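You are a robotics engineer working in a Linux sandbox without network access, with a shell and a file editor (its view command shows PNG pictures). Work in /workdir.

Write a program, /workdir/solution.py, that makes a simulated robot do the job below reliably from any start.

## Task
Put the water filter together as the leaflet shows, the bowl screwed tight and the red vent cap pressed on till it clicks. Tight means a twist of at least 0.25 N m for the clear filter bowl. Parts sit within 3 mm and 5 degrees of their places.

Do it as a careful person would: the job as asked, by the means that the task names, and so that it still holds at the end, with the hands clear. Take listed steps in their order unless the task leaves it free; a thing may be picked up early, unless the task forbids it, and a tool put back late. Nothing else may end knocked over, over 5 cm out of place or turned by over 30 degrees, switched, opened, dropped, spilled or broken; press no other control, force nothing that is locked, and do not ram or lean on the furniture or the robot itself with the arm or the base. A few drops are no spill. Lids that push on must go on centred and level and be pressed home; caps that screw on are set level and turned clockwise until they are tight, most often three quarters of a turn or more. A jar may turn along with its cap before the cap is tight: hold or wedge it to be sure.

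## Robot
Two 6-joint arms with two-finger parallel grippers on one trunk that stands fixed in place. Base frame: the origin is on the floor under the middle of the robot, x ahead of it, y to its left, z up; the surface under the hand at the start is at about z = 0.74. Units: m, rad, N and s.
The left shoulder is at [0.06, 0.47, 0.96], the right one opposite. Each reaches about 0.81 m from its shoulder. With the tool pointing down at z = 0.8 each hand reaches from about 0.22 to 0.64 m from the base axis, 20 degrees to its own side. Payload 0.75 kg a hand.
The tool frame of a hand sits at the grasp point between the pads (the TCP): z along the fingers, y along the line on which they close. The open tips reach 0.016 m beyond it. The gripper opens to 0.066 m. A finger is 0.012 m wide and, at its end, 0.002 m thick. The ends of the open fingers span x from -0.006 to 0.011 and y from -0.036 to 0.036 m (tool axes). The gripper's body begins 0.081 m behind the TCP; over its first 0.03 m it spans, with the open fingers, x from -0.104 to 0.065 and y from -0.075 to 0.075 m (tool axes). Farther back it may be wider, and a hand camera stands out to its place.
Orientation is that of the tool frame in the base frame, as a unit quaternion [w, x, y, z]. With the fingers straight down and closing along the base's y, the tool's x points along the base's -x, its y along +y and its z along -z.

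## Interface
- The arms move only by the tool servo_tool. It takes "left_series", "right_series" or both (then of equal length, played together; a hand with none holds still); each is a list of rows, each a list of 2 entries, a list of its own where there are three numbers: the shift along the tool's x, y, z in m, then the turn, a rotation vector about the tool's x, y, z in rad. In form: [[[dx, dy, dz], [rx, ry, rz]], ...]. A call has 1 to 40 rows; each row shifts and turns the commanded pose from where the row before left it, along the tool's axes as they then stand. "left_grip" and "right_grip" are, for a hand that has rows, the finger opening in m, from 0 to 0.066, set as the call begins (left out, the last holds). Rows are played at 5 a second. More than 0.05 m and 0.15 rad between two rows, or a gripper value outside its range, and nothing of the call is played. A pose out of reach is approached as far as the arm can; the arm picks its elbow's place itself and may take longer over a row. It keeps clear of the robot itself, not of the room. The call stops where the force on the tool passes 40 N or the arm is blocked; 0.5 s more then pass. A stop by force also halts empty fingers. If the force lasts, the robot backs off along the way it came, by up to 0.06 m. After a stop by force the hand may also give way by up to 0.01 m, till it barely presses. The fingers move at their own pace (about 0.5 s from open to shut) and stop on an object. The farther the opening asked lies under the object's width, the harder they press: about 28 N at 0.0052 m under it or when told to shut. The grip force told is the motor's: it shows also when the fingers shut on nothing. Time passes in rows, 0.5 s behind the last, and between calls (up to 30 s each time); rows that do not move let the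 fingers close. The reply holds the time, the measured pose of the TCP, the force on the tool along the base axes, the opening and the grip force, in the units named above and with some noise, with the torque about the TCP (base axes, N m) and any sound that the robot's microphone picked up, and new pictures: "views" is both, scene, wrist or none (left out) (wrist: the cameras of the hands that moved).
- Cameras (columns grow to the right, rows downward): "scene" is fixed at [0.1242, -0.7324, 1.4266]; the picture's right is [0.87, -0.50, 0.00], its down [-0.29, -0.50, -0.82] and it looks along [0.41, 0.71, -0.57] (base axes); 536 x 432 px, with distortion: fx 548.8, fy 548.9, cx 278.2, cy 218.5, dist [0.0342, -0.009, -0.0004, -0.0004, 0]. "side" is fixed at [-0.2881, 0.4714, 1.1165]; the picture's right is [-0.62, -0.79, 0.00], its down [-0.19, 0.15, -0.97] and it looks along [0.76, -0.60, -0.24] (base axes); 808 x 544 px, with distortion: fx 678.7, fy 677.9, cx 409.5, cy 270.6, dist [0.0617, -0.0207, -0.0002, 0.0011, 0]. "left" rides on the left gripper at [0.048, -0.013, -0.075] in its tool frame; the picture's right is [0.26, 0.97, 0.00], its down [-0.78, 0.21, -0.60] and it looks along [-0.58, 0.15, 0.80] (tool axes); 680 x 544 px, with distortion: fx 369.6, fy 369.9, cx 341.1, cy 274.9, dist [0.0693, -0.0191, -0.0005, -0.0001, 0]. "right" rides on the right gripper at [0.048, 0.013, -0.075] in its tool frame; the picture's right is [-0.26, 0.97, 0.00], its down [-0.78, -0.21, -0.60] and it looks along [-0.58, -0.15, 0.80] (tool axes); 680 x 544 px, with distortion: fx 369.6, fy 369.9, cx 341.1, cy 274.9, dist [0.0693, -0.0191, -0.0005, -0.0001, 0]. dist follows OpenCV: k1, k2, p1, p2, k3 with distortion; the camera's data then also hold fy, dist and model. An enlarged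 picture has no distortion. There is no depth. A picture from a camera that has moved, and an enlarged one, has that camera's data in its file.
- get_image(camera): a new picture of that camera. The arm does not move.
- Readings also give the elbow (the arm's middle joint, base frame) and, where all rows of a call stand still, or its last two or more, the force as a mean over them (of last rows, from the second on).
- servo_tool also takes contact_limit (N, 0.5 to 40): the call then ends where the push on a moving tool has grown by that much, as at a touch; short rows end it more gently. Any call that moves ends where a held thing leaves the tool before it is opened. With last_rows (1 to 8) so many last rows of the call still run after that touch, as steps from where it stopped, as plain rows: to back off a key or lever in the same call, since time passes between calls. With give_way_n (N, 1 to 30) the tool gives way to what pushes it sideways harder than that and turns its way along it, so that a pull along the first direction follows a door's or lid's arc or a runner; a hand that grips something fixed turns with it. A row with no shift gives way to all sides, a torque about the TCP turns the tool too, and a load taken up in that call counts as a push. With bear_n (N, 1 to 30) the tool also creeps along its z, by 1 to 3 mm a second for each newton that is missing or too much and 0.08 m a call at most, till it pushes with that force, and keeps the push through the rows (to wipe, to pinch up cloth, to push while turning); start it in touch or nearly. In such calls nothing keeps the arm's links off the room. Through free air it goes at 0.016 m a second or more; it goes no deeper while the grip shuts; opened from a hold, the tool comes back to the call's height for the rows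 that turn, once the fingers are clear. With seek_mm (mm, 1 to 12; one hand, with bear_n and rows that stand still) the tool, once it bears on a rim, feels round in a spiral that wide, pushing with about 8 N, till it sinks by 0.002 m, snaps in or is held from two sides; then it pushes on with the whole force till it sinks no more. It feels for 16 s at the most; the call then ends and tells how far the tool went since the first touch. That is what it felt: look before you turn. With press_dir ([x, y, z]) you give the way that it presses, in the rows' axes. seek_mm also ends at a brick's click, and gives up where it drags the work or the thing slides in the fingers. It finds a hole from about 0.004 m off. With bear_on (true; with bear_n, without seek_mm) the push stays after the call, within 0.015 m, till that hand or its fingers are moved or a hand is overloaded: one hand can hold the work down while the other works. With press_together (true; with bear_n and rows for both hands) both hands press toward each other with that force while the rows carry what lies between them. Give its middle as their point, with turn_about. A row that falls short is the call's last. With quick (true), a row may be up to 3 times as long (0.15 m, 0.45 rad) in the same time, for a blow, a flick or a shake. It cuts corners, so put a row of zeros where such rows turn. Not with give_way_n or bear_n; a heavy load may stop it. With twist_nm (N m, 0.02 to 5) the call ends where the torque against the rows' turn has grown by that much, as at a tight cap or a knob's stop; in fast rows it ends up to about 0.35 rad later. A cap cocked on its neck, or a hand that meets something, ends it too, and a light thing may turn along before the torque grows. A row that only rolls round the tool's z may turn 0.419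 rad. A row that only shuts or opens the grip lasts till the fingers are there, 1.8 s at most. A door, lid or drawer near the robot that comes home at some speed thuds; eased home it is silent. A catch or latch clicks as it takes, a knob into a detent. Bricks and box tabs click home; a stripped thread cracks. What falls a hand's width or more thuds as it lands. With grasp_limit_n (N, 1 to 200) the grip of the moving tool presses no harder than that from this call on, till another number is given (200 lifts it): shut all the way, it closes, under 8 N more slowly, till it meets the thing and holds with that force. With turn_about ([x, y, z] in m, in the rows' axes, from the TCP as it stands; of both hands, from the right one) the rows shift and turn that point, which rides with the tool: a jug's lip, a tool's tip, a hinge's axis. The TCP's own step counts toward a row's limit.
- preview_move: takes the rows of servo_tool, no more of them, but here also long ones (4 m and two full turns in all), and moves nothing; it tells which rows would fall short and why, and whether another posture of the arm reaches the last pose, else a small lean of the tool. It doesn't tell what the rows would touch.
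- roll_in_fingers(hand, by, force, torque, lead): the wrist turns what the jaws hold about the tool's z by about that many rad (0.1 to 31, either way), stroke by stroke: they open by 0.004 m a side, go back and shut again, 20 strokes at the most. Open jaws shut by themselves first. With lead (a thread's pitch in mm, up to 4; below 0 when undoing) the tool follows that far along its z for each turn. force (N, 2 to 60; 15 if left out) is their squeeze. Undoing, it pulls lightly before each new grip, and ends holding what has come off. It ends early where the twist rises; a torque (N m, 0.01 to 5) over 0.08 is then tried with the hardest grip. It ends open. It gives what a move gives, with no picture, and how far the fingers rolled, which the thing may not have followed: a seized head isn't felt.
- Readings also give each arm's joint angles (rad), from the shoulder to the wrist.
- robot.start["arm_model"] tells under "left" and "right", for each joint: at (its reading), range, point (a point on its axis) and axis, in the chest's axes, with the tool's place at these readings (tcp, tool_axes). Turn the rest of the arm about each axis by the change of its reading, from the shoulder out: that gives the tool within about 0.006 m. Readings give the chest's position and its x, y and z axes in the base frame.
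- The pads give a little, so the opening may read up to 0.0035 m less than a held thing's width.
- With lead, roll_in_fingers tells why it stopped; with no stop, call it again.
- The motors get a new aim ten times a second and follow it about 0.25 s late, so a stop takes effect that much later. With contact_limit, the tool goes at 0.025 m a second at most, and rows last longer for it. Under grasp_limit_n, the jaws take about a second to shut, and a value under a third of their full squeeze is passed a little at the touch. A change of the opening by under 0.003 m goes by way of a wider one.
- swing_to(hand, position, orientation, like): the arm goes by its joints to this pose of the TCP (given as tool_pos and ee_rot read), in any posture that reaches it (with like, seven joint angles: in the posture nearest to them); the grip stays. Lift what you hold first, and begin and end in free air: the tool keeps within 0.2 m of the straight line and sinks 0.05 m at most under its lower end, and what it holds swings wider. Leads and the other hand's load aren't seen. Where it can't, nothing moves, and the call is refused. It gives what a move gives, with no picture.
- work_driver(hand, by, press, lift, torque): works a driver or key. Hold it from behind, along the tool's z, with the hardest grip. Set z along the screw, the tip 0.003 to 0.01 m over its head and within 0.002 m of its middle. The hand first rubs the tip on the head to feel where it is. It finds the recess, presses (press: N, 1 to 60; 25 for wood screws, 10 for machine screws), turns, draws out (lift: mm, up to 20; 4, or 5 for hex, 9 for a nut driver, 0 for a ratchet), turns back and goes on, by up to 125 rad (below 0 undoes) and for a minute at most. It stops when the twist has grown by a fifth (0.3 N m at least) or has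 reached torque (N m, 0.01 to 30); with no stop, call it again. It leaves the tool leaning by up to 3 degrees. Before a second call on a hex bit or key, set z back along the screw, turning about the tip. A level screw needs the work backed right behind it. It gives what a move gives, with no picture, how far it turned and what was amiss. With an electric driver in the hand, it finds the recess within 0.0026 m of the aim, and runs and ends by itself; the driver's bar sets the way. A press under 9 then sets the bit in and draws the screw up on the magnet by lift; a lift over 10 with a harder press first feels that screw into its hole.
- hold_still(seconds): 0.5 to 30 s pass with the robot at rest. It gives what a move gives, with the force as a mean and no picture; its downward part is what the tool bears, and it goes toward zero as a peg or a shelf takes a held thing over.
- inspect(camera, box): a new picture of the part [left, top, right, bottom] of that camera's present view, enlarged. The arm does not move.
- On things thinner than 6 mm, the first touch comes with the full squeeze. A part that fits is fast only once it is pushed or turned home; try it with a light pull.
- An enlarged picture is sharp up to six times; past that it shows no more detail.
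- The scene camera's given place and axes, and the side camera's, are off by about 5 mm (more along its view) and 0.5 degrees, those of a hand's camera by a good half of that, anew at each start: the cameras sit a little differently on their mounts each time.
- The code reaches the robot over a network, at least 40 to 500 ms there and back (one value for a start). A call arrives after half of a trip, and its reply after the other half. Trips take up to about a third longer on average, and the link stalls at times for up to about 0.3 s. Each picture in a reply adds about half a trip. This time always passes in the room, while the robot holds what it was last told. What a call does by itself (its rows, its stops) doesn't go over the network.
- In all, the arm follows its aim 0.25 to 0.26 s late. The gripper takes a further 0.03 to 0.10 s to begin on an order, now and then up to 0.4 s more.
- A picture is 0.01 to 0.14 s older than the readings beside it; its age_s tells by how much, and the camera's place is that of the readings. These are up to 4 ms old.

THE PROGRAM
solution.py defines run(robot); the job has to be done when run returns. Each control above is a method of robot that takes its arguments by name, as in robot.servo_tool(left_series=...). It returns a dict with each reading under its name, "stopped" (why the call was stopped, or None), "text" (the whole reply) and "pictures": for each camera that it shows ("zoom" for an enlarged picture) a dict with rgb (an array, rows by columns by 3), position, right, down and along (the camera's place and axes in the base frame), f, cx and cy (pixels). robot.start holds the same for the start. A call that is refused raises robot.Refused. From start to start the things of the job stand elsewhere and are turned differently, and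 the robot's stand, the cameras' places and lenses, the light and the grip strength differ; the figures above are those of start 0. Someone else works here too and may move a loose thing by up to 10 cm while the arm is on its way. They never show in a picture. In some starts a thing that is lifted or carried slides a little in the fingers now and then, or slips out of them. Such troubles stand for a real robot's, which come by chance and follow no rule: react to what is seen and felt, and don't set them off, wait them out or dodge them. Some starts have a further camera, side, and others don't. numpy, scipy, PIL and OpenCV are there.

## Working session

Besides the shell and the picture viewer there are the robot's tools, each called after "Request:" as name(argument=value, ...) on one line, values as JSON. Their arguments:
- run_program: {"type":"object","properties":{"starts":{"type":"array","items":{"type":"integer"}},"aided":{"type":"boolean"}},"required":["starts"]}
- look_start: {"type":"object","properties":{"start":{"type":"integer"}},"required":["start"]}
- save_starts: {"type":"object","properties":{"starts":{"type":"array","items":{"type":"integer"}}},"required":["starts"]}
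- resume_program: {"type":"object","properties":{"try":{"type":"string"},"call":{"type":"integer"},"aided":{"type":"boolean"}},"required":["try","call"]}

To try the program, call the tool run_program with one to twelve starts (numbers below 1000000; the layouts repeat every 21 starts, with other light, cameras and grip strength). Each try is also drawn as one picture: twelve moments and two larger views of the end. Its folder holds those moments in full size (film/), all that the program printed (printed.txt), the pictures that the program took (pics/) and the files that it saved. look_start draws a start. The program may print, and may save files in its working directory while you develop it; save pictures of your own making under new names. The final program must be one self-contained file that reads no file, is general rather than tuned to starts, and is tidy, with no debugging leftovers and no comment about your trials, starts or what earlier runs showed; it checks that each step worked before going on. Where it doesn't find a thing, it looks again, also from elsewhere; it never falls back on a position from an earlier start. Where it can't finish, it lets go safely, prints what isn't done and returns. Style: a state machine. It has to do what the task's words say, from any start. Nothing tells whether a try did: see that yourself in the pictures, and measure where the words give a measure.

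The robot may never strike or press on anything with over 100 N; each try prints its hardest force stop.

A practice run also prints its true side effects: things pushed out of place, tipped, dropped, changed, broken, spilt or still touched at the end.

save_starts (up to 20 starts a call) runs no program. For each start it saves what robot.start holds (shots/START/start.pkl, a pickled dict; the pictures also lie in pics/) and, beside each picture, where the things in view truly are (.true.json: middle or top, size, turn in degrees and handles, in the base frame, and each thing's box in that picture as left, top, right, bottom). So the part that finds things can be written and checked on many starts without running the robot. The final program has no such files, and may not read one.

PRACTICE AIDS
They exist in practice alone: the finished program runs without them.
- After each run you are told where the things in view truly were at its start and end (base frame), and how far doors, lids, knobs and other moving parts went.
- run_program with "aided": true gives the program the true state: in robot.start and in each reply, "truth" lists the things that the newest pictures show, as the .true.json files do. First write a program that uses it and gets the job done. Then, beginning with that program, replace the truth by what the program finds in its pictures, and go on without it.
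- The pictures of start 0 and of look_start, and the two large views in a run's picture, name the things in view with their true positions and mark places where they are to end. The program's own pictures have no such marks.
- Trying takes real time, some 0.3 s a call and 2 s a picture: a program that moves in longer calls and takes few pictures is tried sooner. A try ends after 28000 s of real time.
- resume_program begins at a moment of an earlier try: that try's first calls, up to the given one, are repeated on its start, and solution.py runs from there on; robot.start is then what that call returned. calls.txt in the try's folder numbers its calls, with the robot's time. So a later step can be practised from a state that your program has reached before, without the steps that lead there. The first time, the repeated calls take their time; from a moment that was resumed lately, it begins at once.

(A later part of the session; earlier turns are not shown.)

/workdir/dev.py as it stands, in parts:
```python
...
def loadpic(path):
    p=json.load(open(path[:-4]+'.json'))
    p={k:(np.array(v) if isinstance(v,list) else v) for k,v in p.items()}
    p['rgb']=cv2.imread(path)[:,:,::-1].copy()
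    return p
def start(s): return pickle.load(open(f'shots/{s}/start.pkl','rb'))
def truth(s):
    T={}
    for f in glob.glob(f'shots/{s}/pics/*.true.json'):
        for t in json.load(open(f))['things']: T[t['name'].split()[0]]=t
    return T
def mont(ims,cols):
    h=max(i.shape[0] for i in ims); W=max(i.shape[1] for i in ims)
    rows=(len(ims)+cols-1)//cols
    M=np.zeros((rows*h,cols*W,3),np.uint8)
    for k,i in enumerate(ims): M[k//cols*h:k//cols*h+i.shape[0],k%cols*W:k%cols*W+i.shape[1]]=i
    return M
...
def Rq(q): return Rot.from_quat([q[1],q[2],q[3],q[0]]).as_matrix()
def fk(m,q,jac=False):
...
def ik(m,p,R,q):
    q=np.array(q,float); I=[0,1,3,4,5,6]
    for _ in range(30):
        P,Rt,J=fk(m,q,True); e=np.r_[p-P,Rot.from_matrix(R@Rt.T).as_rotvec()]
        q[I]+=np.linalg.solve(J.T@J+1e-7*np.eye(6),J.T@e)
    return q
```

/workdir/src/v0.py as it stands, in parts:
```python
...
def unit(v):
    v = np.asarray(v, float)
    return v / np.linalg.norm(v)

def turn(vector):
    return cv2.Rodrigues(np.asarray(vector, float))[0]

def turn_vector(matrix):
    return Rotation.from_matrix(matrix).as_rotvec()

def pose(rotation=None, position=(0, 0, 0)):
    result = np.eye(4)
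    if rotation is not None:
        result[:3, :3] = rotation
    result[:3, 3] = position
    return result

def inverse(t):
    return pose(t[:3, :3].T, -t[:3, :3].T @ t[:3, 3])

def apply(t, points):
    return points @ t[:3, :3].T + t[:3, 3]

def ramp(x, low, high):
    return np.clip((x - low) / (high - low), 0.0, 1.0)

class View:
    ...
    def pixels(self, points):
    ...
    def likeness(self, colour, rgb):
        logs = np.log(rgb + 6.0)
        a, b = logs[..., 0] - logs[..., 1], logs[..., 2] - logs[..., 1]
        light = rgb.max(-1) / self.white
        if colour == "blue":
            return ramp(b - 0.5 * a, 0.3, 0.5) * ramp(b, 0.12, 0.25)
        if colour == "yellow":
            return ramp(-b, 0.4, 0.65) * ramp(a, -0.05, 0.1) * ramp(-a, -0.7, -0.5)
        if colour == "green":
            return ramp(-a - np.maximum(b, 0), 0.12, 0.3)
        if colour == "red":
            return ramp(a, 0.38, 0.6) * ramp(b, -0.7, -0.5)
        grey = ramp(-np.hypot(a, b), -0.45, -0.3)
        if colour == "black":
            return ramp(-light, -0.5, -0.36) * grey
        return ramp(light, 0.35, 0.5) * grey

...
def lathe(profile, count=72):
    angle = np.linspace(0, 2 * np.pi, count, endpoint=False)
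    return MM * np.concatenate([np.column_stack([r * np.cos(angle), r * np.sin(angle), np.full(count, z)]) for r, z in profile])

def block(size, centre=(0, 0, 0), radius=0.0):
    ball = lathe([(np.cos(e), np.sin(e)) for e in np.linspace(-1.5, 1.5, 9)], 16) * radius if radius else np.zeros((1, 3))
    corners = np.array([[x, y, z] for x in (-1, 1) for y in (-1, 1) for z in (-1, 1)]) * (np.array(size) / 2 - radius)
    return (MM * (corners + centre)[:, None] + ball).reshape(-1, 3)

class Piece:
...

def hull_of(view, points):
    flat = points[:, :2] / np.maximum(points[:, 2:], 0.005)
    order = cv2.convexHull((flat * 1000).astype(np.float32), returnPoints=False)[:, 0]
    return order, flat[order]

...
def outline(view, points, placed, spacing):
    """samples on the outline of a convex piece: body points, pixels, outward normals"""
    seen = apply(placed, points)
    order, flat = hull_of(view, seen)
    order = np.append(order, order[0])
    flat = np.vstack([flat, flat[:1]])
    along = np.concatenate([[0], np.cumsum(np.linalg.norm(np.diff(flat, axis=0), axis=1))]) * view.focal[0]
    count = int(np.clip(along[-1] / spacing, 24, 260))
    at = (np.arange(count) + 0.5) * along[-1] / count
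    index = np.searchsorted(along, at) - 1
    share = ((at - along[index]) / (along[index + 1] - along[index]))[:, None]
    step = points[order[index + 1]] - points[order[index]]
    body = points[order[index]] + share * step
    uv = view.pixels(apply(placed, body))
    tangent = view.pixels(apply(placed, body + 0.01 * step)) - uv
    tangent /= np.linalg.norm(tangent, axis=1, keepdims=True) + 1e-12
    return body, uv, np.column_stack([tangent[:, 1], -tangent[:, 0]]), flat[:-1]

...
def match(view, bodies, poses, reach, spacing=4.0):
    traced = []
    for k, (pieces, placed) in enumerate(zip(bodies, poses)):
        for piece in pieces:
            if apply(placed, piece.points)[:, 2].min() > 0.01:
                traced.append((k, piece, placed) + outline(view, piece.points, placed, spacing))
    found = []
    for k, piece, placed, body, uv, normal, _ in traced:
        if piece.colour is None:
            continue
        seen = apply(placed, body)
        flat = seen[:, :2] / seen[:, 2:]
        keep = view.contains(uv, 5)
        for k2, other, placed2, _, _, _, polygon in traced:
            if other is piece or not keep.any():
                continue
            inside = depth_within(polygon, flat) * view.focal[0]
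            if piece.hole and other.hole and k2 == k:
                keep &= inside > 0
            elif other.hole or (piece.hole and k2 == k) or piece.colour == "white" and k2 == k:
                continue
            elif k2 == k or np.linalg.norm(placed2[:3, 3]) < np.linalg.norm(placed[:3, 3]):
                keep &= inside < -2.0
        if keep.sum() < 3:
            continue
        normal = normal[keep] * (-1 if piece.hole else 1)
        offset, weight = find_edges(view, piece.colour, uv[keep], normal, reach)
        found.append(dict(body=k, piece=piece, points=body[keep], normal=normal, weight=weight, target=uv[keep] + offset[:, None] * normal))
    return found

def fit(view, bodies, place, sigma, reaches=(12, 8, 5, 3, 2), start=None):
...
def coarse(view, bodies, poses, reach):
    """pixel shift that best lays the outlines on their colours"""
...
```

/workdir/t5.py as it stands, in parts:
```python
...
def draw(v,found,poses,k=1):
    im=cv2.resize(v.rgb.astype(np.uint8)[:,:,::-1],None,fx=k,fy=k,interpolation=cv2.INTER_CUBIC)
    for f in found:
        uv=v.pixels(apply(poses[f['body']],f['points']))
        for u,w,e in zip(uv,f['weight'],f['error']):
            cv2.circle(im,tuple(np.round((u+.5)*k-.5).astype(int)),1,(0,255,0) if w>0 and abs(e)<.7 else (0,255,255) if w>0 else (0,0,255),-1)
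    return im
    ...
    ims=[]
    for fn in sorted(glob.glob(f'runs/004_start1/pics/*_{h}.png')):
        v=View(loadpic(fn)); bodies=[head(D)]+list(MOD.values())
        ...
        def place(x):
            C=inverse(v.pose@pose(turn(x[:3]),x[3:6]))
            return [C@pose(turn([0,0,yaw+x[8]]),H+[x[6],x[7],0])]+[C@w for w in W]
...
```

View /workdir/tmp/a.png

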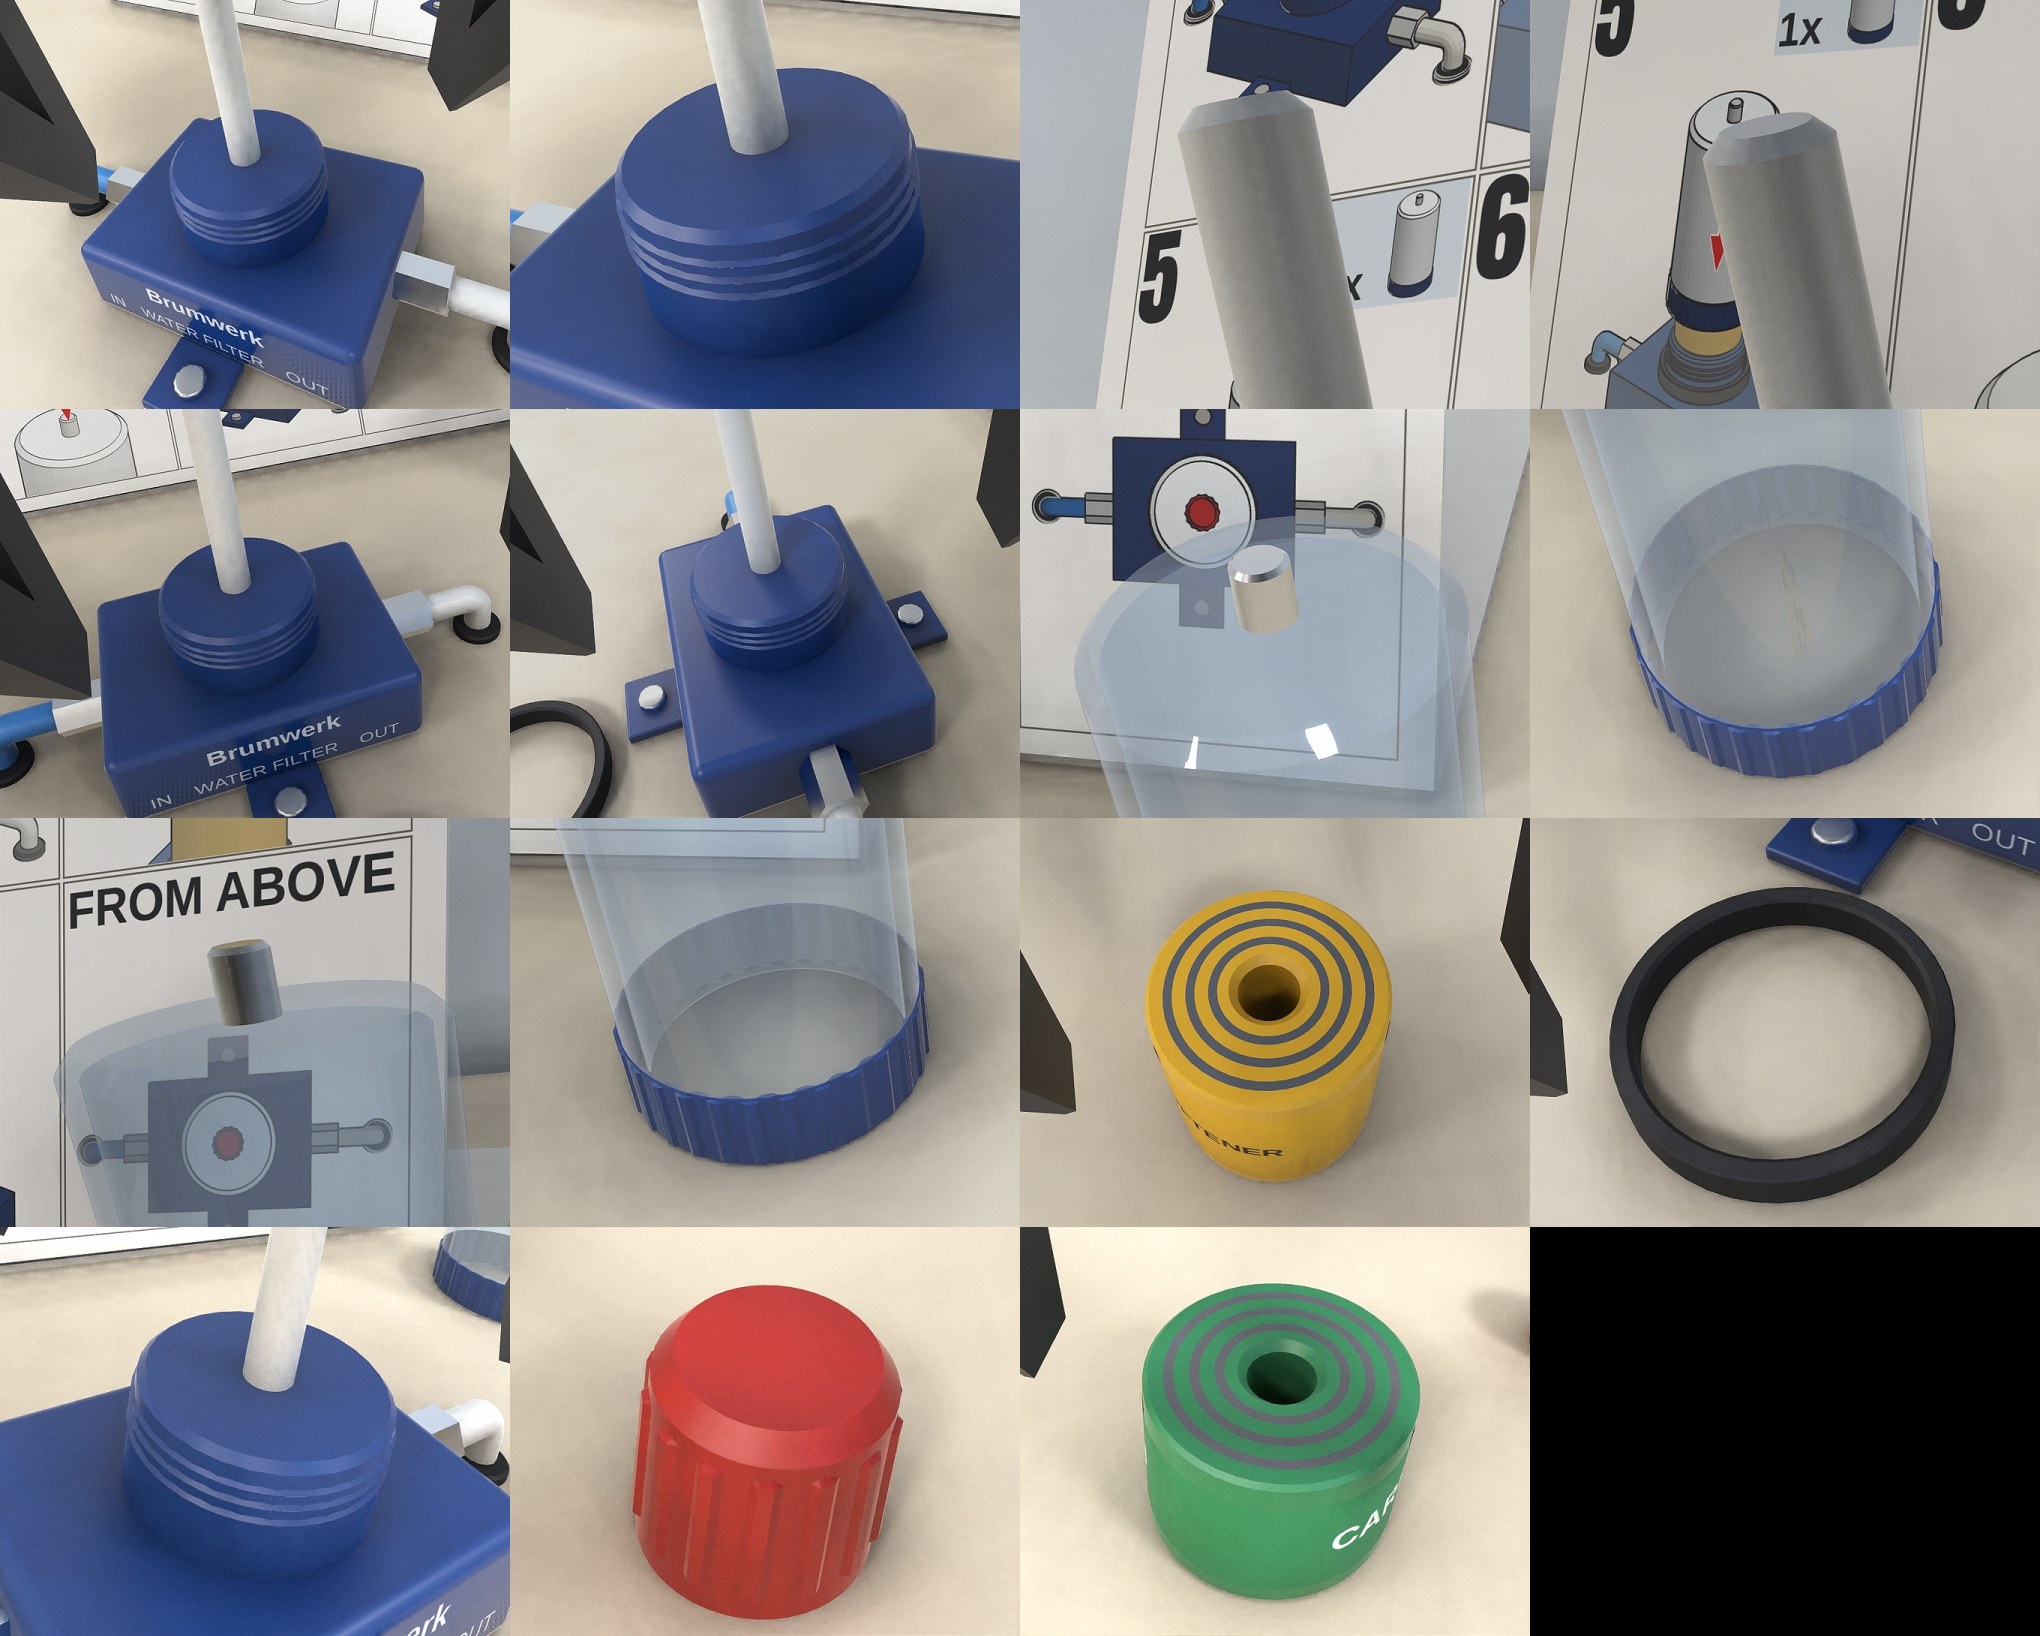

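```bash
cd /workdir; python3 - <<'E'
s=open('src/v0.py').read()
s=s.replace('return ramp(b - 0.5 * a, 0.3, 0.5) * ramp(b, 0.12, 0.25)','return ramp(b - 0.5 * a, 0.14, 0.28)')
s=s.replace('ramp(-light, -0.5, -0.36) * grey','ramp(-light, -0.42, -0.3) * grey')
s=s.replace("    body = points[order[index]] + share * step\n","    body = points[order[index]] + share * step\n    LAST[id(points)]=(order[index],order[index+1],share)\n")
s=s.replace("def hull_of","LAST={}\ndef hull_of")
s=s.replace("found.append(dict(body=k,","found.append(dict(idx=[a[keep] for a in LAST[id(piece.points)]],body=k,")
s=s.replace('elif other.hole or (piece.hole and k2 == k) or piece.colour == "white" and k2 == k:','elif other.hole or other.colour=="faint" or (piece.hole and k2 == k) or piece.colour in ("white","faint") and k2 == k:')
open('src/v0.py','w').write(s)
E
cat > ba.py <<'E'
from dev import *
from src.v0 import *
from t5 import draw
D=dict(bw=76,bl=100,bh=28,br=3,nr=24.4,nt=25.3,nh=53,nc=1.5,nz=4,th=137,tr=5,tc=1.5, ro=29.5,rc=.7,rh=8,ri=26,ric=.7, cr=22,cc=1,yh=48,gh=32, pr=8.8,pc=2,ph=17,pz=2, kr=29.2,kh=14,wr=28.5,wh=109,wc=3,sr=4,sh=119,sc=1)
def models(d):
    cyl=lambda r,h,c,col:[Piece(lathe([(r-c,0),(r,c),(r,h-c),(r-c,h)]),col,name=col)]
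    return [[Piece(block((d['bw'],d['bl'],d['bh']),(0,0,d['bh']/2),d['br']),'blue',name='block'),
      Piece(lathe([(d['nr'],d['bh']),(d['nt'],d['nh']-13),(d['nt'],d['nh']-d['nz']),(d['nr'],d['nh']-d['nc']),(d['nr']-d['nc'],d['nh'])]),'blue',name='neck'),
      Piece(lathe([(d['tr'],d['nh']),(d['tr'],d['th']-d['tc']),(d['tr']-d['tc'],d['th'])],36),'white',name='tube'),
      Piece(block((122,24,4),(0,0,2))),Piece(block((14,186,14),(0,0,14)))],
     [Piece(lathe([(d['ro']-d['rc'],0),(d['ro'],d['rc']),(d['ro'],d['rh']-d['rc']),(d['ro']-d['rc'],d['rh'])]),'black',name='ring'),Piece(lathe([(d['ri'],d['ric'])]),'black',True,'hole'),Piece(lathe([(d['ri'],d['rh']-d['ric'])]),'black',True,'hole')],
     cyl(d['cr'],d['yh'],d['cc'],'yellow'),cyl(d['cr'],d['gh'],d['cc'],'green'),
     [Piece(lathe([(d['pr'],0),(d['pr'],d['ph']-d['pz']),(d['pr']-d['pc'],d['ph'])]),'red',name='red')],
     [Piece(lathe([(d['kr'],0),(d['kr'],d['kh'])]),'blue',name='collar'),Piece(lathe([(d['wr'],d['kh'])]),'blue',True,name='mouth'),
      Piece(lathe([(d['wr'],d['kh']),(d['wr'],d['wh']-d['wc']),(d['wr']-d['wc'],d['wh'])]),'faint',name='glass'),Piece(lathe([(d['sr'],d['wh']),(d['sr'],d['sh']-d['sc']),(d['sr']-d['sc'],d['sh'])],36),'faint',name='stud')]]
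T=truth(1); names=['black','yellow','green','red','clear']
G0=np.r_[.52,-.05,0,np.concatenate([T[n]['centre'][:2] for n in names]),list(D.values())]; keys=list(D); nG=len(G0)
SG=np.r_[.003,.003,.02,[.0004]*10,[dict(cr=.02,yh=.05,gh=.05,rh=.3,ro=.2,sh=.4,ph=.4).get(k,1.5) for k in keys]]
def world(g): return [pose(turn([0,0,g[2]]),[g[0],g[1],.74])]+[pose(None,[g[3+2*i],g[4+2*i],.74]) for i in range(5)]
groups=[]
for run in ['004_start1','005_start1']:
    for fn in sorted(glob.glob(f'runs/{run}/pics/*.png'))[4:]:
        v=View(loadpic(fn)); v.fn=fn
        if 'zoom' in fn: groups[-1]['views'].append(v)
        else: groups.append(dict(views=[v],hand='left' if 'left' in fn else 'right',fn=fn))
g=G0.copy()
cam=lambda gr,x:inverse(gr['views'][0].pose@pose(turn(x[:3]),x[3:6]))
M=models(D)
for gr in groups:
    gr['x0']=np.r_[np.radians([1.4,-1.7,1.7] if gr['hand']=='right' else [1.4,.6,-.3]),1e-3,1e-3,-2e-3]
    W=world(g); place=lambda x:[cam(gr,gr['x0']+x)@w for w in W]
    s=coarse(gr['views'][0],M,place(np.zeros(6)),14); x0=np.zeros(6); x0[:2]=[s[1]/370,-s[0]/370]
    r=fit(gr['views'][0],M,place,[.02]*3+[.004]*3,start=x0); gr['x']=gr['x0']+r[0]
SC=np.array([.03]*3+[.006]*3)
for it,reach in enumerate([5,4,3,2,2]):
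    d=dict(zip(keys,g[13:])); M=models(d); Md=[models({**d,k:d[k]+.01}) for k in keys]
    A=np.diag(1/SG**2); b=(g-G0)/SG**2; back=[]
    for gr in groups:
        Js=[];rs=[];ws=[]
        for v in gr['views']:
            W=world(g); C=cam(gr,gr['x']); zf=min(v.focal[0]/370,3)**.7
            F=match(v,M,[C@w for w in W],reach*zf); v.F=F; v.poses=[C@w for w in W]
            for f in F:
                k=f['body']; j=M[k].index(f['piece']); i0,i1,sh=f['idx']
                res=lambda C,W,P=f['points']:((v.pixels(apply(C@W[k],P))-f['target'])*f['normal']).sum(1)
                r=res(C,W); J=np.zeros((len(r),6+nG)); f['error']=r
                for i in range(6): J[:,i]=(res(cam(gr,gr['x']+1e-5*np.eye(6)[i]),W)-r)/1e-5
                for i in ([0,1,2] if k==0 else [1+2*k,2+2*k]): J[:,6+i]=(res(C,world(g+1e-5*np.eye(nG)[i]))-r)/1e-5
                for i,m in enumerate(Md):
                    P=m[k][j].points
                    if np.any(P!=f['piece'].points): J[:,19+i]=(res(C,W,P[i0]+sh*(P[i1]-P[i0]))-r)/.01
                Js.append(J); rs.append(r); ws.append(f['weight']/(1+(r/(reach*zf*.35))**2)**2/zf)
        J=np.vstack(Js); r=np.concatenate(rs); w=np.concatenate(ws); Hh=J.T@(J*w[:,None]); bb=J.T@(w*r)
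        Hh[:6,:6]+=np.diag(1/SC**2); bb[:6]+=(gr['x']-gr['x0'])/SC**2
        Ci=np.linalg.inv(Hh[:6,:6]); gr['C']=Ci; A+=Hh[6:,6:]-Hh[6:,:6]@Ci@Hh[:6,6:]; b+=bb[6:]-Hh[6:,:6]@Ci@bb[:6]; back.append((Ci,Hh[:6,6:],bb[:6]))
    dg=-np.linalg.solve(A,b); g+=dg
    for gr,(Ci,Hc,bb) in zip(groups,back): gr['x']=gr['x']-Ci@(bb+Hc@dg)
sd=np.sqrt(np.diag(np.linalg.inv(A)))
print(g[:13]); print(' '.join('%s=%.2f(%.2f)'%(k,a,s) for k,a,s in zip(keys,g[13:],sd[13:])))
pickle.dump([dict(fn=gr['fn'],hand=gr['hand'],x=gr['x'],C=gr['C'],pose=gr['views'][0].pose) for gr in groups],open('tmp/ba.pkl','wb'))
ims=[cv2.resize(draw(v,v.F,v.poses)[::-1,::-1],None,fx=.75,fy=.75,interpolation=cv2.INTER_AREA) for gr in groups for v in gr['views'][1:]]
cv2.imwrite('tmp/a.png',mont([ims[i] for i in (0,1,3,6,7,8,11,13)],4))
E
time python3 ba.py
```

```text
[ 0.52   -0.0499 -0.0001  0.4247 -0.0666  0.3619 -0.2231  0.4803  0.3137  0.5157  0.2423  0.5841 -0.2441]
bw=74.38(0.10) bl=99.33(0.11) bh=29.39(0.10) br=3.59(0.13) nr=24.13(0.26) nt=25.28(0.07) nh=52.59(0.08) nc=0.59(0.28) nz=2.18(0.17) th=136.73(0.13) tr=5.03(0.01) tc=1.63(0.10) ro=29.46(0.03) rc=0.20(0.09) rh=7.86(0.14) ri=25.76(0.04) ric=0.42(0.09) cr=22.01(0.02) cc=1.26(0.06) yh=48.00(0.05) gh=32.01(0.05) pr=9.20(0.04) pc=1.67(0.09) ph=16.75(0.10) pz=2.57(0.13) kr=30.08(0.04) kh=15.17(0.05) wr=29.20(0.03) wh=108.43(0.10) wc=2.58(0.07) sr=4.21(0.02) sh=118.54(0.11) sc=0.59(0.11)
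real	0m33.421s
user	0m42.457s
sys	0m1.688s
```

View /workdir/tmp/a.png

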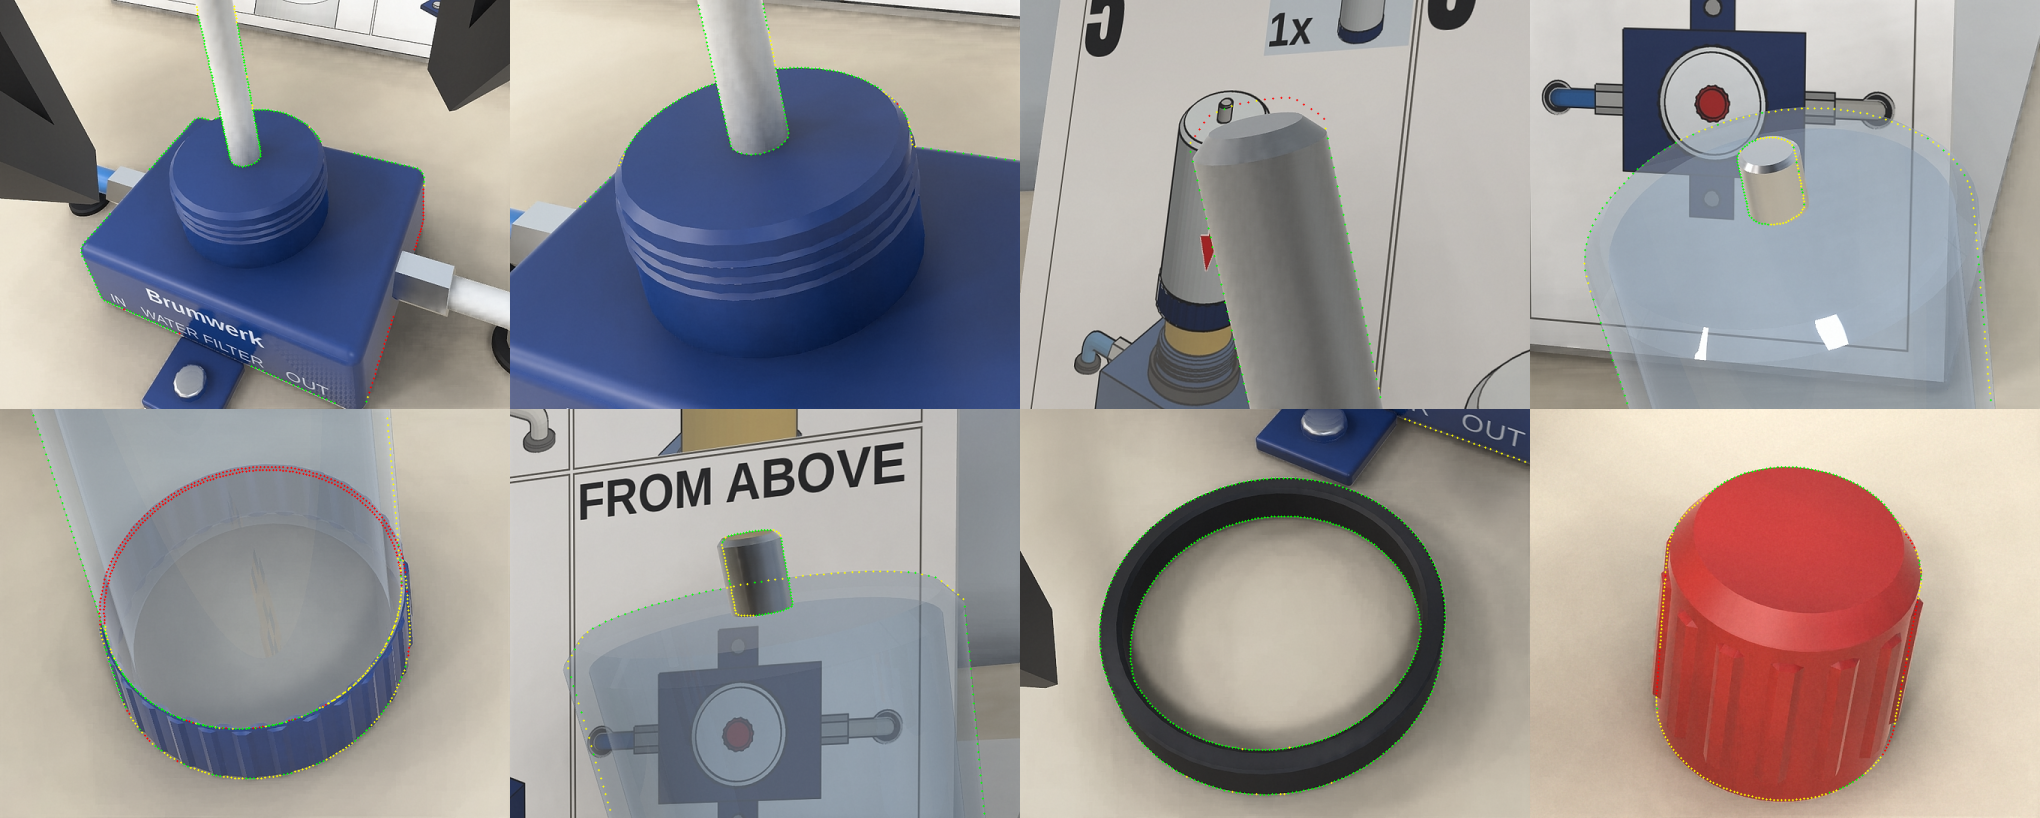

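```bash
cd /workdir
cat > t6.py <<'E'
from dev import *
from src.v0 import *
B=pickle.load(open('tmp/ba.pkl','rb')); M=start(1)['arm_model']; I=[0,1,3,4,5,6]
L=pickle.load(open('runs/004_start1/log.pkl','rb'))+pickle.load(open('runs/005_start1/log.pkl','rb'))
L=[l for l in L if l['pics']]; print(len(L),len(B))
for h in ['right','left']:
    rows=[]
    for b,l in zip(B,L):
        if b['hand']!=h: continue
        q=np.array(l[h+'_joint angles']); P,R,J=fk(M[h],q,True); Rc=b['pose'][:3,:3]; pc=b['pose'][:3,3]
        Jc=np.vstack([Rc.T@J[3:],Rc.T@(J[:3]+np.cross(J[3:].T,pc-P).T)])
        com=P-.13*R[:,2]; tg=-(J[:3]+np.cross(J[3:].T,com-P).T)[2]
        Wd=np.zeros((6,6)); Wd[:3,:3]=Rc.T; Wd[3:,3:]=Rc.T; Wd[3:,:3]=Rc.T@np.cross(np.eye(3),pc-[.5,0,.8]).T
        qm=ik(M[h],np.array(l[h+'_tool_pos']),Rq(l[h+'_ee_rot']),q); lag=(ik(M[h],*l['cmd'],q)-qm)[I]
        rows.append(dict(b=b,Jc=Jc,tg=tg,Wd=Wd,q=q[I],R=R,P=P,lag=np.clip(lag+[0,.007,0,0,0,0],-.02,.02)))
    def run(name,feat,sig,show=False):
        A=np.diag(1/np.array(sig)**2); bb=0
        for r in rows:
            F=feat(r); W=np.linalg.inv(r['b']['C']+np.diag([.001]*3+[.0003]*3)**2); A=A+F.T@W@F; bb=bb+F.T@W@r['b']['x']
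        th=np.linalg.solve(A,bb); chi=[]
        for r in rows:
            e=r['b']['x']-feat(r)@th; chi.append(e@np.linalg.inv(r['b']['C']+np.diag([.001]*3+[.0003]*3)**2)@e/6)
            if show: print(r['b']['fn'][5:8],r['b']['fn'][-13:-4],np.round(np.degrees(e[:3]),2),np.round(e[3:]*1e3,1),'%.1f'%chi[-1])
        print(h,name,'chi med %.1f mean %.1f'%(np.median(chi),np.mean(chi)),np.round(th*1e3,1))
    run('mount',lambda r:np.eye(6),[.05]*3+[.01]*3)
    run('mount+world',lambda r:np.c_[np.eye(6),r['Wd']],([.05]*3+[.01]*3)*2)
    run('mount+joints',lambda r:np.c_[np.eye(6),r['Jc']],[.05]*3+[.01]*3+[.05]*6)
    run('mount+joints+world',lambda r:np.c_[np.eye(6),r['Jc'],r['Wd']],[.05]*3+[.01]*3+[.05]*6+[.05]*3+[.01]*3)
    run('mount+joints+sag',lambda r:np.c_[np.eye(6),r['Jc'],r['Jc']*r['tg']],[.05]*3+[.01]*3+[.05]*6+[.1]*6)
    run('mount+joints+world+sag',lambda r:np.c_[np.eye(6),r['Jc'],r['Wd'],r['Jc']*r['tg']],[.05]*3+[.01]*3+[.05]*6+[.05]*3+[.01]*3+[.1]*6)
    run('mount+joints+world+sag+lag',lambda r:np.c_[np.eye(6),r['Jc'],r['Wd'],r['Jc']*r['tg'],r['Jc']*r['lag']],[.05]*3+[.01]*3+[.05]*6+[.05]*3+[.01]*3+[.1]*6+[.5]*6)
    run('mount+joints+world+sag+gain',lambda r:np.c_[np.eye(6),r['Jc'],r['Wd'],r['Jc']*r['tg'],r['Jc']*r['q']],[.05]*3+[.01]*3+[.05]*6+[.05]*3+[.01]*3+[.1]*6+[.05]*6)
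E
python3 t6.py
```

```text
64 64
right mount chi med 7.5 mean 19.4 [ 21.4 -29.1  28.4   0.2   1.6  -2.5]
right mount+world chi med 8.8 mean 13.8 [ 10.1 -32.   35.6   3.7  -0.   -0.8 -10.   10.2   7.4  -1.3  -4.1  -0.8]
right mount+joints chi med 1.7 mean 2.8 [  7.9 -10.1  22.5  -0.5   1.7  -1.8   2.5   5.5  -9.2 -13.1  22.2  25.8]
right mount+joints+world chi med 0.5 mean 1.3 [  4.9 -14.7  21.9   0.4   1.4  -2.4   2.8 -12.4  -1.6 -15.4  22.9  22.7  -1.9  14.6  -0.1   0.3   0.6  -7.9]
right mount+joints+sag chi med 1.4 mean 2.6 [  7.   -4.8  15.9  -0.9   1.9  -2.2   2.4  15.  -12.1 -13.   22.4  34.1   0.  -17.4   7.6  22.6 -11.8  -4.4]
right mount+joints+world+sag chi med 0.5 mean 1.3 [  5.  -14.5  21.5   0.3   1.6  -2.6   2.7 -13.3  -0.3 -15.4  23.3  23.1  -2.   14.6  -0.1   0.3   0.6  -8.3   0.    1.3  -5.  -10.4 -11.    0.2]
right mount+joints+world+sag+lag chi med 0.4 mean 1.3 [  5.  -14.3  21.4   0.3   1.6  -2.6   2.8 -13.1  -0.5 -15.5  23.5  23.3  -1.8  14.4  -0.2   0.4   0.7  -8.2   0.    1.3  -4.7  -0.8  -8.3   0.1  13.7  -0.   17.7  25.1
   8.1  33.6]
right mount+joints+world+sag+gain chi med 0.4 mean 1.3 [  4.3 -14.5  21.6   0.3   1.1  -2.1   2.4   0.4 -15.9 -15.5  22.9  23.   -2.2  15.1  -0.1   0.6   0.8  -7.2   0.  -40.6  52.1 -49.4 -46.5   0.2   0.5  11.9   1.4  -2.8
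  -1.3   0.7]
left mount chi med 3.2 mean 10.3 [25.  16.8 -6.1  2.1  1.1 -0.5]
left mount+world chi med 2.5 mean 6.2 [10.6 14.6 -6.2 -2.8 -1.9  1.3  9.1 13.3 -0.3  1.   6.   0.2]
left mount+joints chi med 0.7 mean 1.0 [ 9.   6.5 -4.9  1.2  2.3 -0.7 -1.5  7.5 -8.8 -4.1 20.6  8.5]
left mount+joints+world chi med 0.2 mean 0.4 [ 7.4  9.  -5.5  0.   0.7 -1.  -2.7  2.2  1.8 -3.1 17.5  9.3 -0.9 -0.3 -5.2  2.3 -1.7  1.6]
left mount+joints+sag chi med 0.6 mean 0.9 [  9.6   7.4  -5.8   1.2   2.2  -0.9  -1.6  11.6 -14.3  -4.1  20.2   7.1   0.   -7.3  16.4 -72.5  -1.2  -1.3]
left mount+joints+world+sag chi med 0.1 mean 0.4 [ 7.1  9.6 -6.7 -0.1  0.5 -0.8 -2.9  4.8  1.7 -3.  17.   8.2 -0.8 -0.7 -5.5  2.3 -1.7  2.3  0.  -3.4 -0.3  3.9 13.2  0.4]
left mount+joints+world+sag+lag chi med 0.1 mean 0.4 [ 7.4  9.8 -7.  -0.1  0.6 -0.9 -2.8  4.9  1.3 -3.  17.1  7.5 -1.3 -1.  -5.2  2.3 -1.7  2.5  0.  -2.7  0.6 -0.8  6.6  0.5 55.1 -5.   2.5 18.8 -9.8 35.9]
left mount+joints+world+sag+gain chi med 0.1 mean 0.4 [  6.7   8.1  -5.   -0.2   0.7  -0.8  -5.    4.3  -3.   -2.8  16.6  10.5  -0.9  -1.1  -5.5   3.   -2.2   1.7   0.  -15.8  20.3   1.4   8.4   0.2   2.6   6.3   1.8  -0.4
   0.7   0.4]
```

```bash
cd /workdir
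cat > t7.py <<'E'
from dev import *
from src.v0 import *
from t5 import draw
from scipy.optimize import least_squares
def finger(p,sg,op=33):
    x0,x1,t,x2,x3,y2,y3,z0=p
    return MM*np.array([[x,sg*(op+y),z] for z,xs,ys in((z0,(x0,x1),(0,t)),(-12,(x2,x3),(y2,y3))) for x in xs for y in ys])
P=np.array([-6,6,2,-14,14,0,10,16.])
V=[]
for s in range(0,40,1):
    d=start(s)
    for h in ['left','right']:
        v=View(d['pictures'][h]); C=inverse(v.pose)@pose(Rq(d[h+'_ee_rot']),d[h+'_tool_pos']); V.append([v,C,np.zeros(6),h])
for h in ['left','right']:
    A=np.array([inverse(C) for v,C,x,hh in V if hh==h]); print(h,A.mean(0),A.std(0)[:3,3]); 
    Cm=A.mean(0); u,_,vt=np.linalg.svd(Cm[:3,:3]); Cm[:3,:3]=u@vt
    for e in V:
        if e[3]==h: e[1]=inverse(Cm)
SG=np.array([.005]*3+[.002]*3)
for it,reach in enumerate([24,16,10,6,3,2]):
    A=np.eye(8)/np.array([3,3,1,5,5,.5,5,.3])**2; b=A@(P-[-6,6,2,-14,14,0,10,16.]); back=[]
    B=[[Piece(finger(P,1),'black'),Piece(finger(P,-1),'black')]]
    for e in V:
        v,C,x,h=e; pl=lambda x:pose(turn(x[:3]),x[3:])@C
        F=match(v,B,[pl(x)],reach); Js=[];rs=[];ws=[]; v.F=F; v.poses=[pl(x)]
        for f in F:
            sg=1 if f['piece'] is B[0][0] else -1; i0,i1,sh=f['idx']
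            def res(x,p):
                Q=finger(p,sg); return ((v.pixels(apply(pl(x),Q[i0]+sh*(Q[i1]-Q[i0])))-f['target'])*f['normal']).sum(1)
            r=res(x,P); f['error']=r; Js.append(np.array([(res(x+1e-5*k,P)-r)/1e-5 for k in np.eye(6)]+[(res(x,P+.01*k)-r)/.01 for k in np.eye(8)]).T); rs.append(r); ws.append(f['weight']/(1+(r/(reach*.5))**2)**2/max(1,reach/3)**2)
        J=np.vstack(Js); r=np.concatenate(rs); w=np.concatenate(ws); Hh=J.T@(J*w[:,None]); bb=J.T@(w*r); Hh[:6,:6]+=np.diag(1/SG**2); bb[:6]+=x/SG**2
        Ci=np.linalg.inv(Hh[:6,:6]); A+=Hh[6:,6:]-Hh[6:,:6]@Ci@Hh[:6,6:]; b+=bb[6:]-Hh[6:,:6]@Ci@bb[:6]; back.append((Ci,Hh[:6,6:],bb[:6]))
    dp=-np.linalg.solve(A,b); P+=dp
    for e,(Ci,Hc,bb) in zip(V,back): e[2]=e[2]-Ci@(bb+Hc@dp)
    X=np.array([e[2] for e in V])*1e3
    print(P,X.mean(0),X.std(0),np.median(np.abs(r[w>0])))
cv2.imwrite('tmp/a.png',mont([draw(e[0],e[0].F,e[0].poses)[100:400][::-1,::-1] for e in V[6:10]],2))
E
python3 t7.py
```

```text
left [[ 0.2563 -0.7757 -0.5768  0.0483]
 [ 0.9666  0.2054  0.1533 -0.0127]
 [-0.0004 -0.5968  0.8024 -0.0742]
 [ 0.      0.      0.      1.    ]] [0.0003 0.0003 0.0002]
right [[-0.2564 -0.7758 -0.5766  0.048 ]
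 [ 0.9666 -0.2056 -0.1531  0.0128]
 [ 0.0002 -0.5966  0.8025 -0.0747]
 [ 0.      0.      0.      1.    ]] [0.0005 0.0006 0.0002]
[ -1.8086   7.8073   3.0874 -13.1127  14.9526   2.6993  10.555   15.8939] [-0.1878 -0.1031  0.1647 -0.0886  0.1625 -0.3006] [0.5385 0.9611 1.0077 1.3288 0.9024 1.5175] 3.5744354128780547
[ -1.5903   8.0395   2.5968 -12.5703  15.0584   3.0539  10.6998  16.4246] [-0.2459 -0.1447  0.1883 -0.1197  0.1413 -0.2665] [0.8034 1.1925 1.8526 1.6469 1.2008 2.3249] 0.6767916083319095
[ -1.5448   8.2169   2.1996 -12.0721  15.1645   2.8904  10.7027  16.6191] [-0.3853 -0.1678  0.0305 -0.1377  0.2164 -0.3757] [0.9891 1.3755 2.7443 1.7248 1.3369 2.7058] 0.3008758425700029
[ -1.5421   8.3481   1.8584 -11.6407  15.1789   2.6935  10.8386  16.7448] [-0.5186 -0.2117 -0.096  -0.1399  0.276  -0.4558] [1.4025 1.6694 3.3961 1.7347 1.3986 2.8715] 0.20491620898202279
[ -1.5402   8.4174   1.6735 -11.3345  15.0851   2.5532  11.1799  16.757 ] [-0.676  -0.4203 -0.1875 -0.1209  0.2758 -0.4607] [2.1435 2.2303 3.6952 1.7307 1.4189 2.9489] 0.1508466601368833
[ -1.5693   8.3996   1.6644 -11.269   14.8018   2.5288  11.8428  16.5591] [-0.5032 -0.4243 -0.2432 -0.1226  0.1554 -0.314 ] [2.122  2.0337 3.4197 1.7306 1.4466 2.9581] 0.0848356373606522
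```

View /workdir/tmp/a.png

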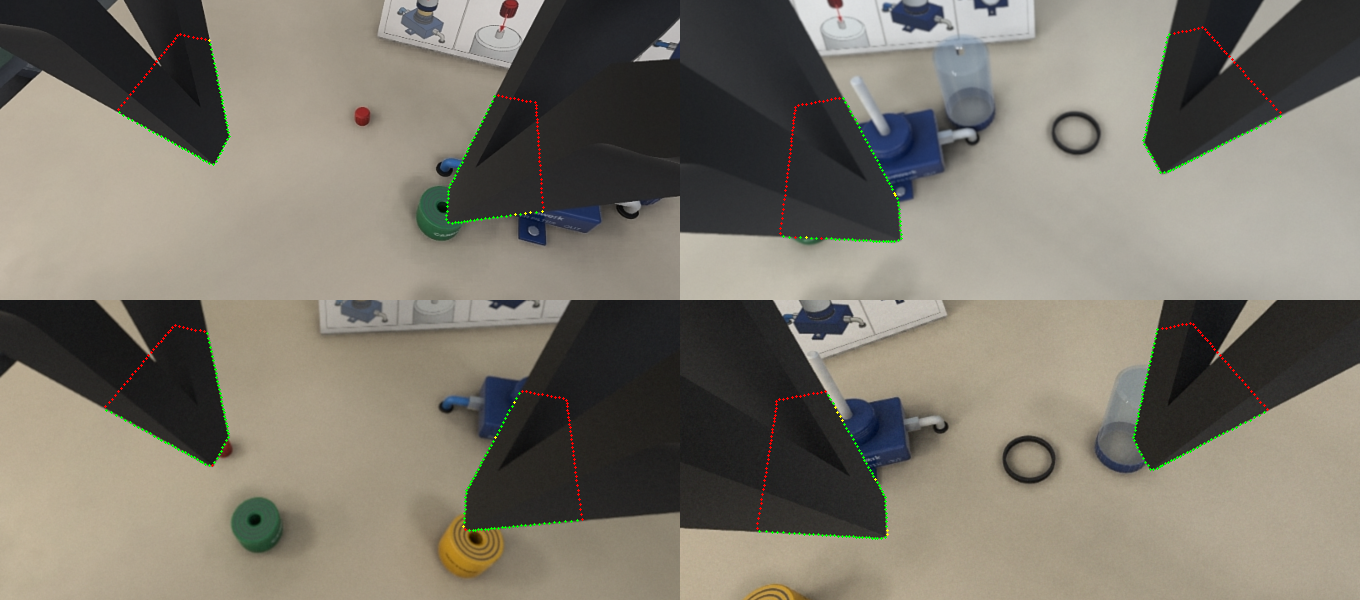

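```bash
cd /workdir
cat > t8.py <<'E'
from dev import *
from src.v0 import *
B=pickle.load(open('tmp/ba.pkl','rb'))
L=pickle.load(open('runs/004_start1/log.pkl','rb'))+pickle.load(open('runs/005_start1/log.pkl','rb'))
L=[l for l in L if l['pics']]
for h in ['left','right']:
    A=np.array([inverse(pose(Rq(l[h+'_ee_rot']),l[h+'_tool_pos']))@b['pose'] for b,l in zip(B,L) if b['hand']==h])
    print(h,A[:,:3,3].mean(0)*1e3,A[:,:3,3].std(0)*1e3, np.std([turn_vector(a[:3,:3]@A[0,:3,:3].T) for a in A],0)*1e3)
def ray(v,u):
    d=v.pose[:3,:3]@np.r_[(np.array(u)-v.centre)/v.focal,1]; return v.pose[:3,3],unit(d)
def tri(rs):
    A=sum(np.eye(3)-np.outer(d,d) for o,d in rs); b=sum((np.eye(3)-np.outer(d,d))@o for o,d in rs)
    x=np.linalg.solve(A,b); return x+[-.010,0,.006]
d=start(0); a=View(d['pictures']['scene']); z=View(loadpic('runs/003_start0/pics/001_zoom.png')); z2=View(loadpic('runs/003_start0/pics/004_zoom.png'))
print('top left',tri([ray(a,(358,90)),ray(z,(60,57))]))
print('bot left',tri([ray(a,(297,222)),ray(z2,(1015-808,545))]))
print('bot right',tri([ray(a,(452,334)),ray(z,(751,400))]))
for s in range(40):
    T=truth(s)
    if 'leaflet' in T: print(s,T['leaflet'])
for s in (0,18,39): print(start(s)['arm_model']['left']['point'][1],start(s)['arm_model']['right']['point'][1])
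print(start(0)['pictures']['scene']['f'],[start(s)['pictures']['scene']['f'] for s in range(8)],[start(s)['pictures']['left']['dist'] for s in range(3)])
E
python3 t8.py
```

```text
left [ 48.4908 -13.0509 -74.321 ] [0.1934 0.1351 0.1501] [0.7058 0.9253 0.6221]
right [ 47.6753  12.4188 -74.5922] [0.1971 0.2683 0.246 ] [0.7514 0.7011 0.7812]
top left [0.7894 0.1091 1.0058]
bot left [0.6387 0.0903 0.7437]
bot right [ 0.687  -0.3235  0.7444]
11 {'name': 'leaflet', 'centre': [0.686, -0.049, 0.873], 'size': [0.42, 0.193, 0.265], 'yaw': -97.0, 'tilt': 0, 'foot_top_z': [0.74, 1.005], 'box': [-12, 250, 221, 551]}
17 {'name': 'leaflet', 'centre': [0.734, -0.066, 0.873], 'size': [0.42, 0.193, 0.265], 'yaw': -111.0, 'tilt': 0, 'foot_top_z': [0.74, 1.005], 'box': [-12, 302, 320, 558]}
20 {'name': 'leaflet', 'centre': [0.687, 0.138, 0.873], 'size': [0.42, 0.193, 0.265], 'yaw': -89.0, 'tilt': 0, 'foot_top_z': [0.74, 1.005], 'box': [-12, 272, 380, 558]}
32 {'name': 'leaflet', 'centre': [0.686, -0.049, 0.873], 'size': [0.42, 0.193, 0.265], 'yaw': -97.0, 'tilt': 0, 'foot_top_z': [0.74, 1.005], 'box': [-12, 266, 288, 558]}
35 {'name': 'leaflet', 'centre': [0.671, -0.114, 0.873], 'size': [0.42, 0.193, 0.265], 'yaw': -97.0, 'tilt': 0, 'foot_top_z': [0.74, 1.005], 'box': [-12, 267, 147, 558]}
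39 {'name': 'leaflet', 'centre': [0.678, -0.424, 0.873], 'size': [0.42, 0.193, 0.265], 'yaw': -149.0, 'tilt': 0, 'foot_top_z': [0.74, 1.005]}
[0.06, 0.47, 0.0] [0.06, -0.47, 0.0]
[0.06, 0.47, 0.0] [0.06, -0.47, 0.0]
[0.06, 0.47, 0.0] [0.06, -0.47, 0.0]
548.8 [548.8, 591.4, 591.4, 581.4, 520.7, 467.6, 473.0, 545.5] [array([ 0.0693, -0.0191, -0.0005, -0.0001,  0.    ]), array([ 0.0693, -0.0191, -0.0005, -0.0001,  0.    ]), array([ 0.0693, -0.0191, -0.0005, -0.0001,  0.    ])]
```

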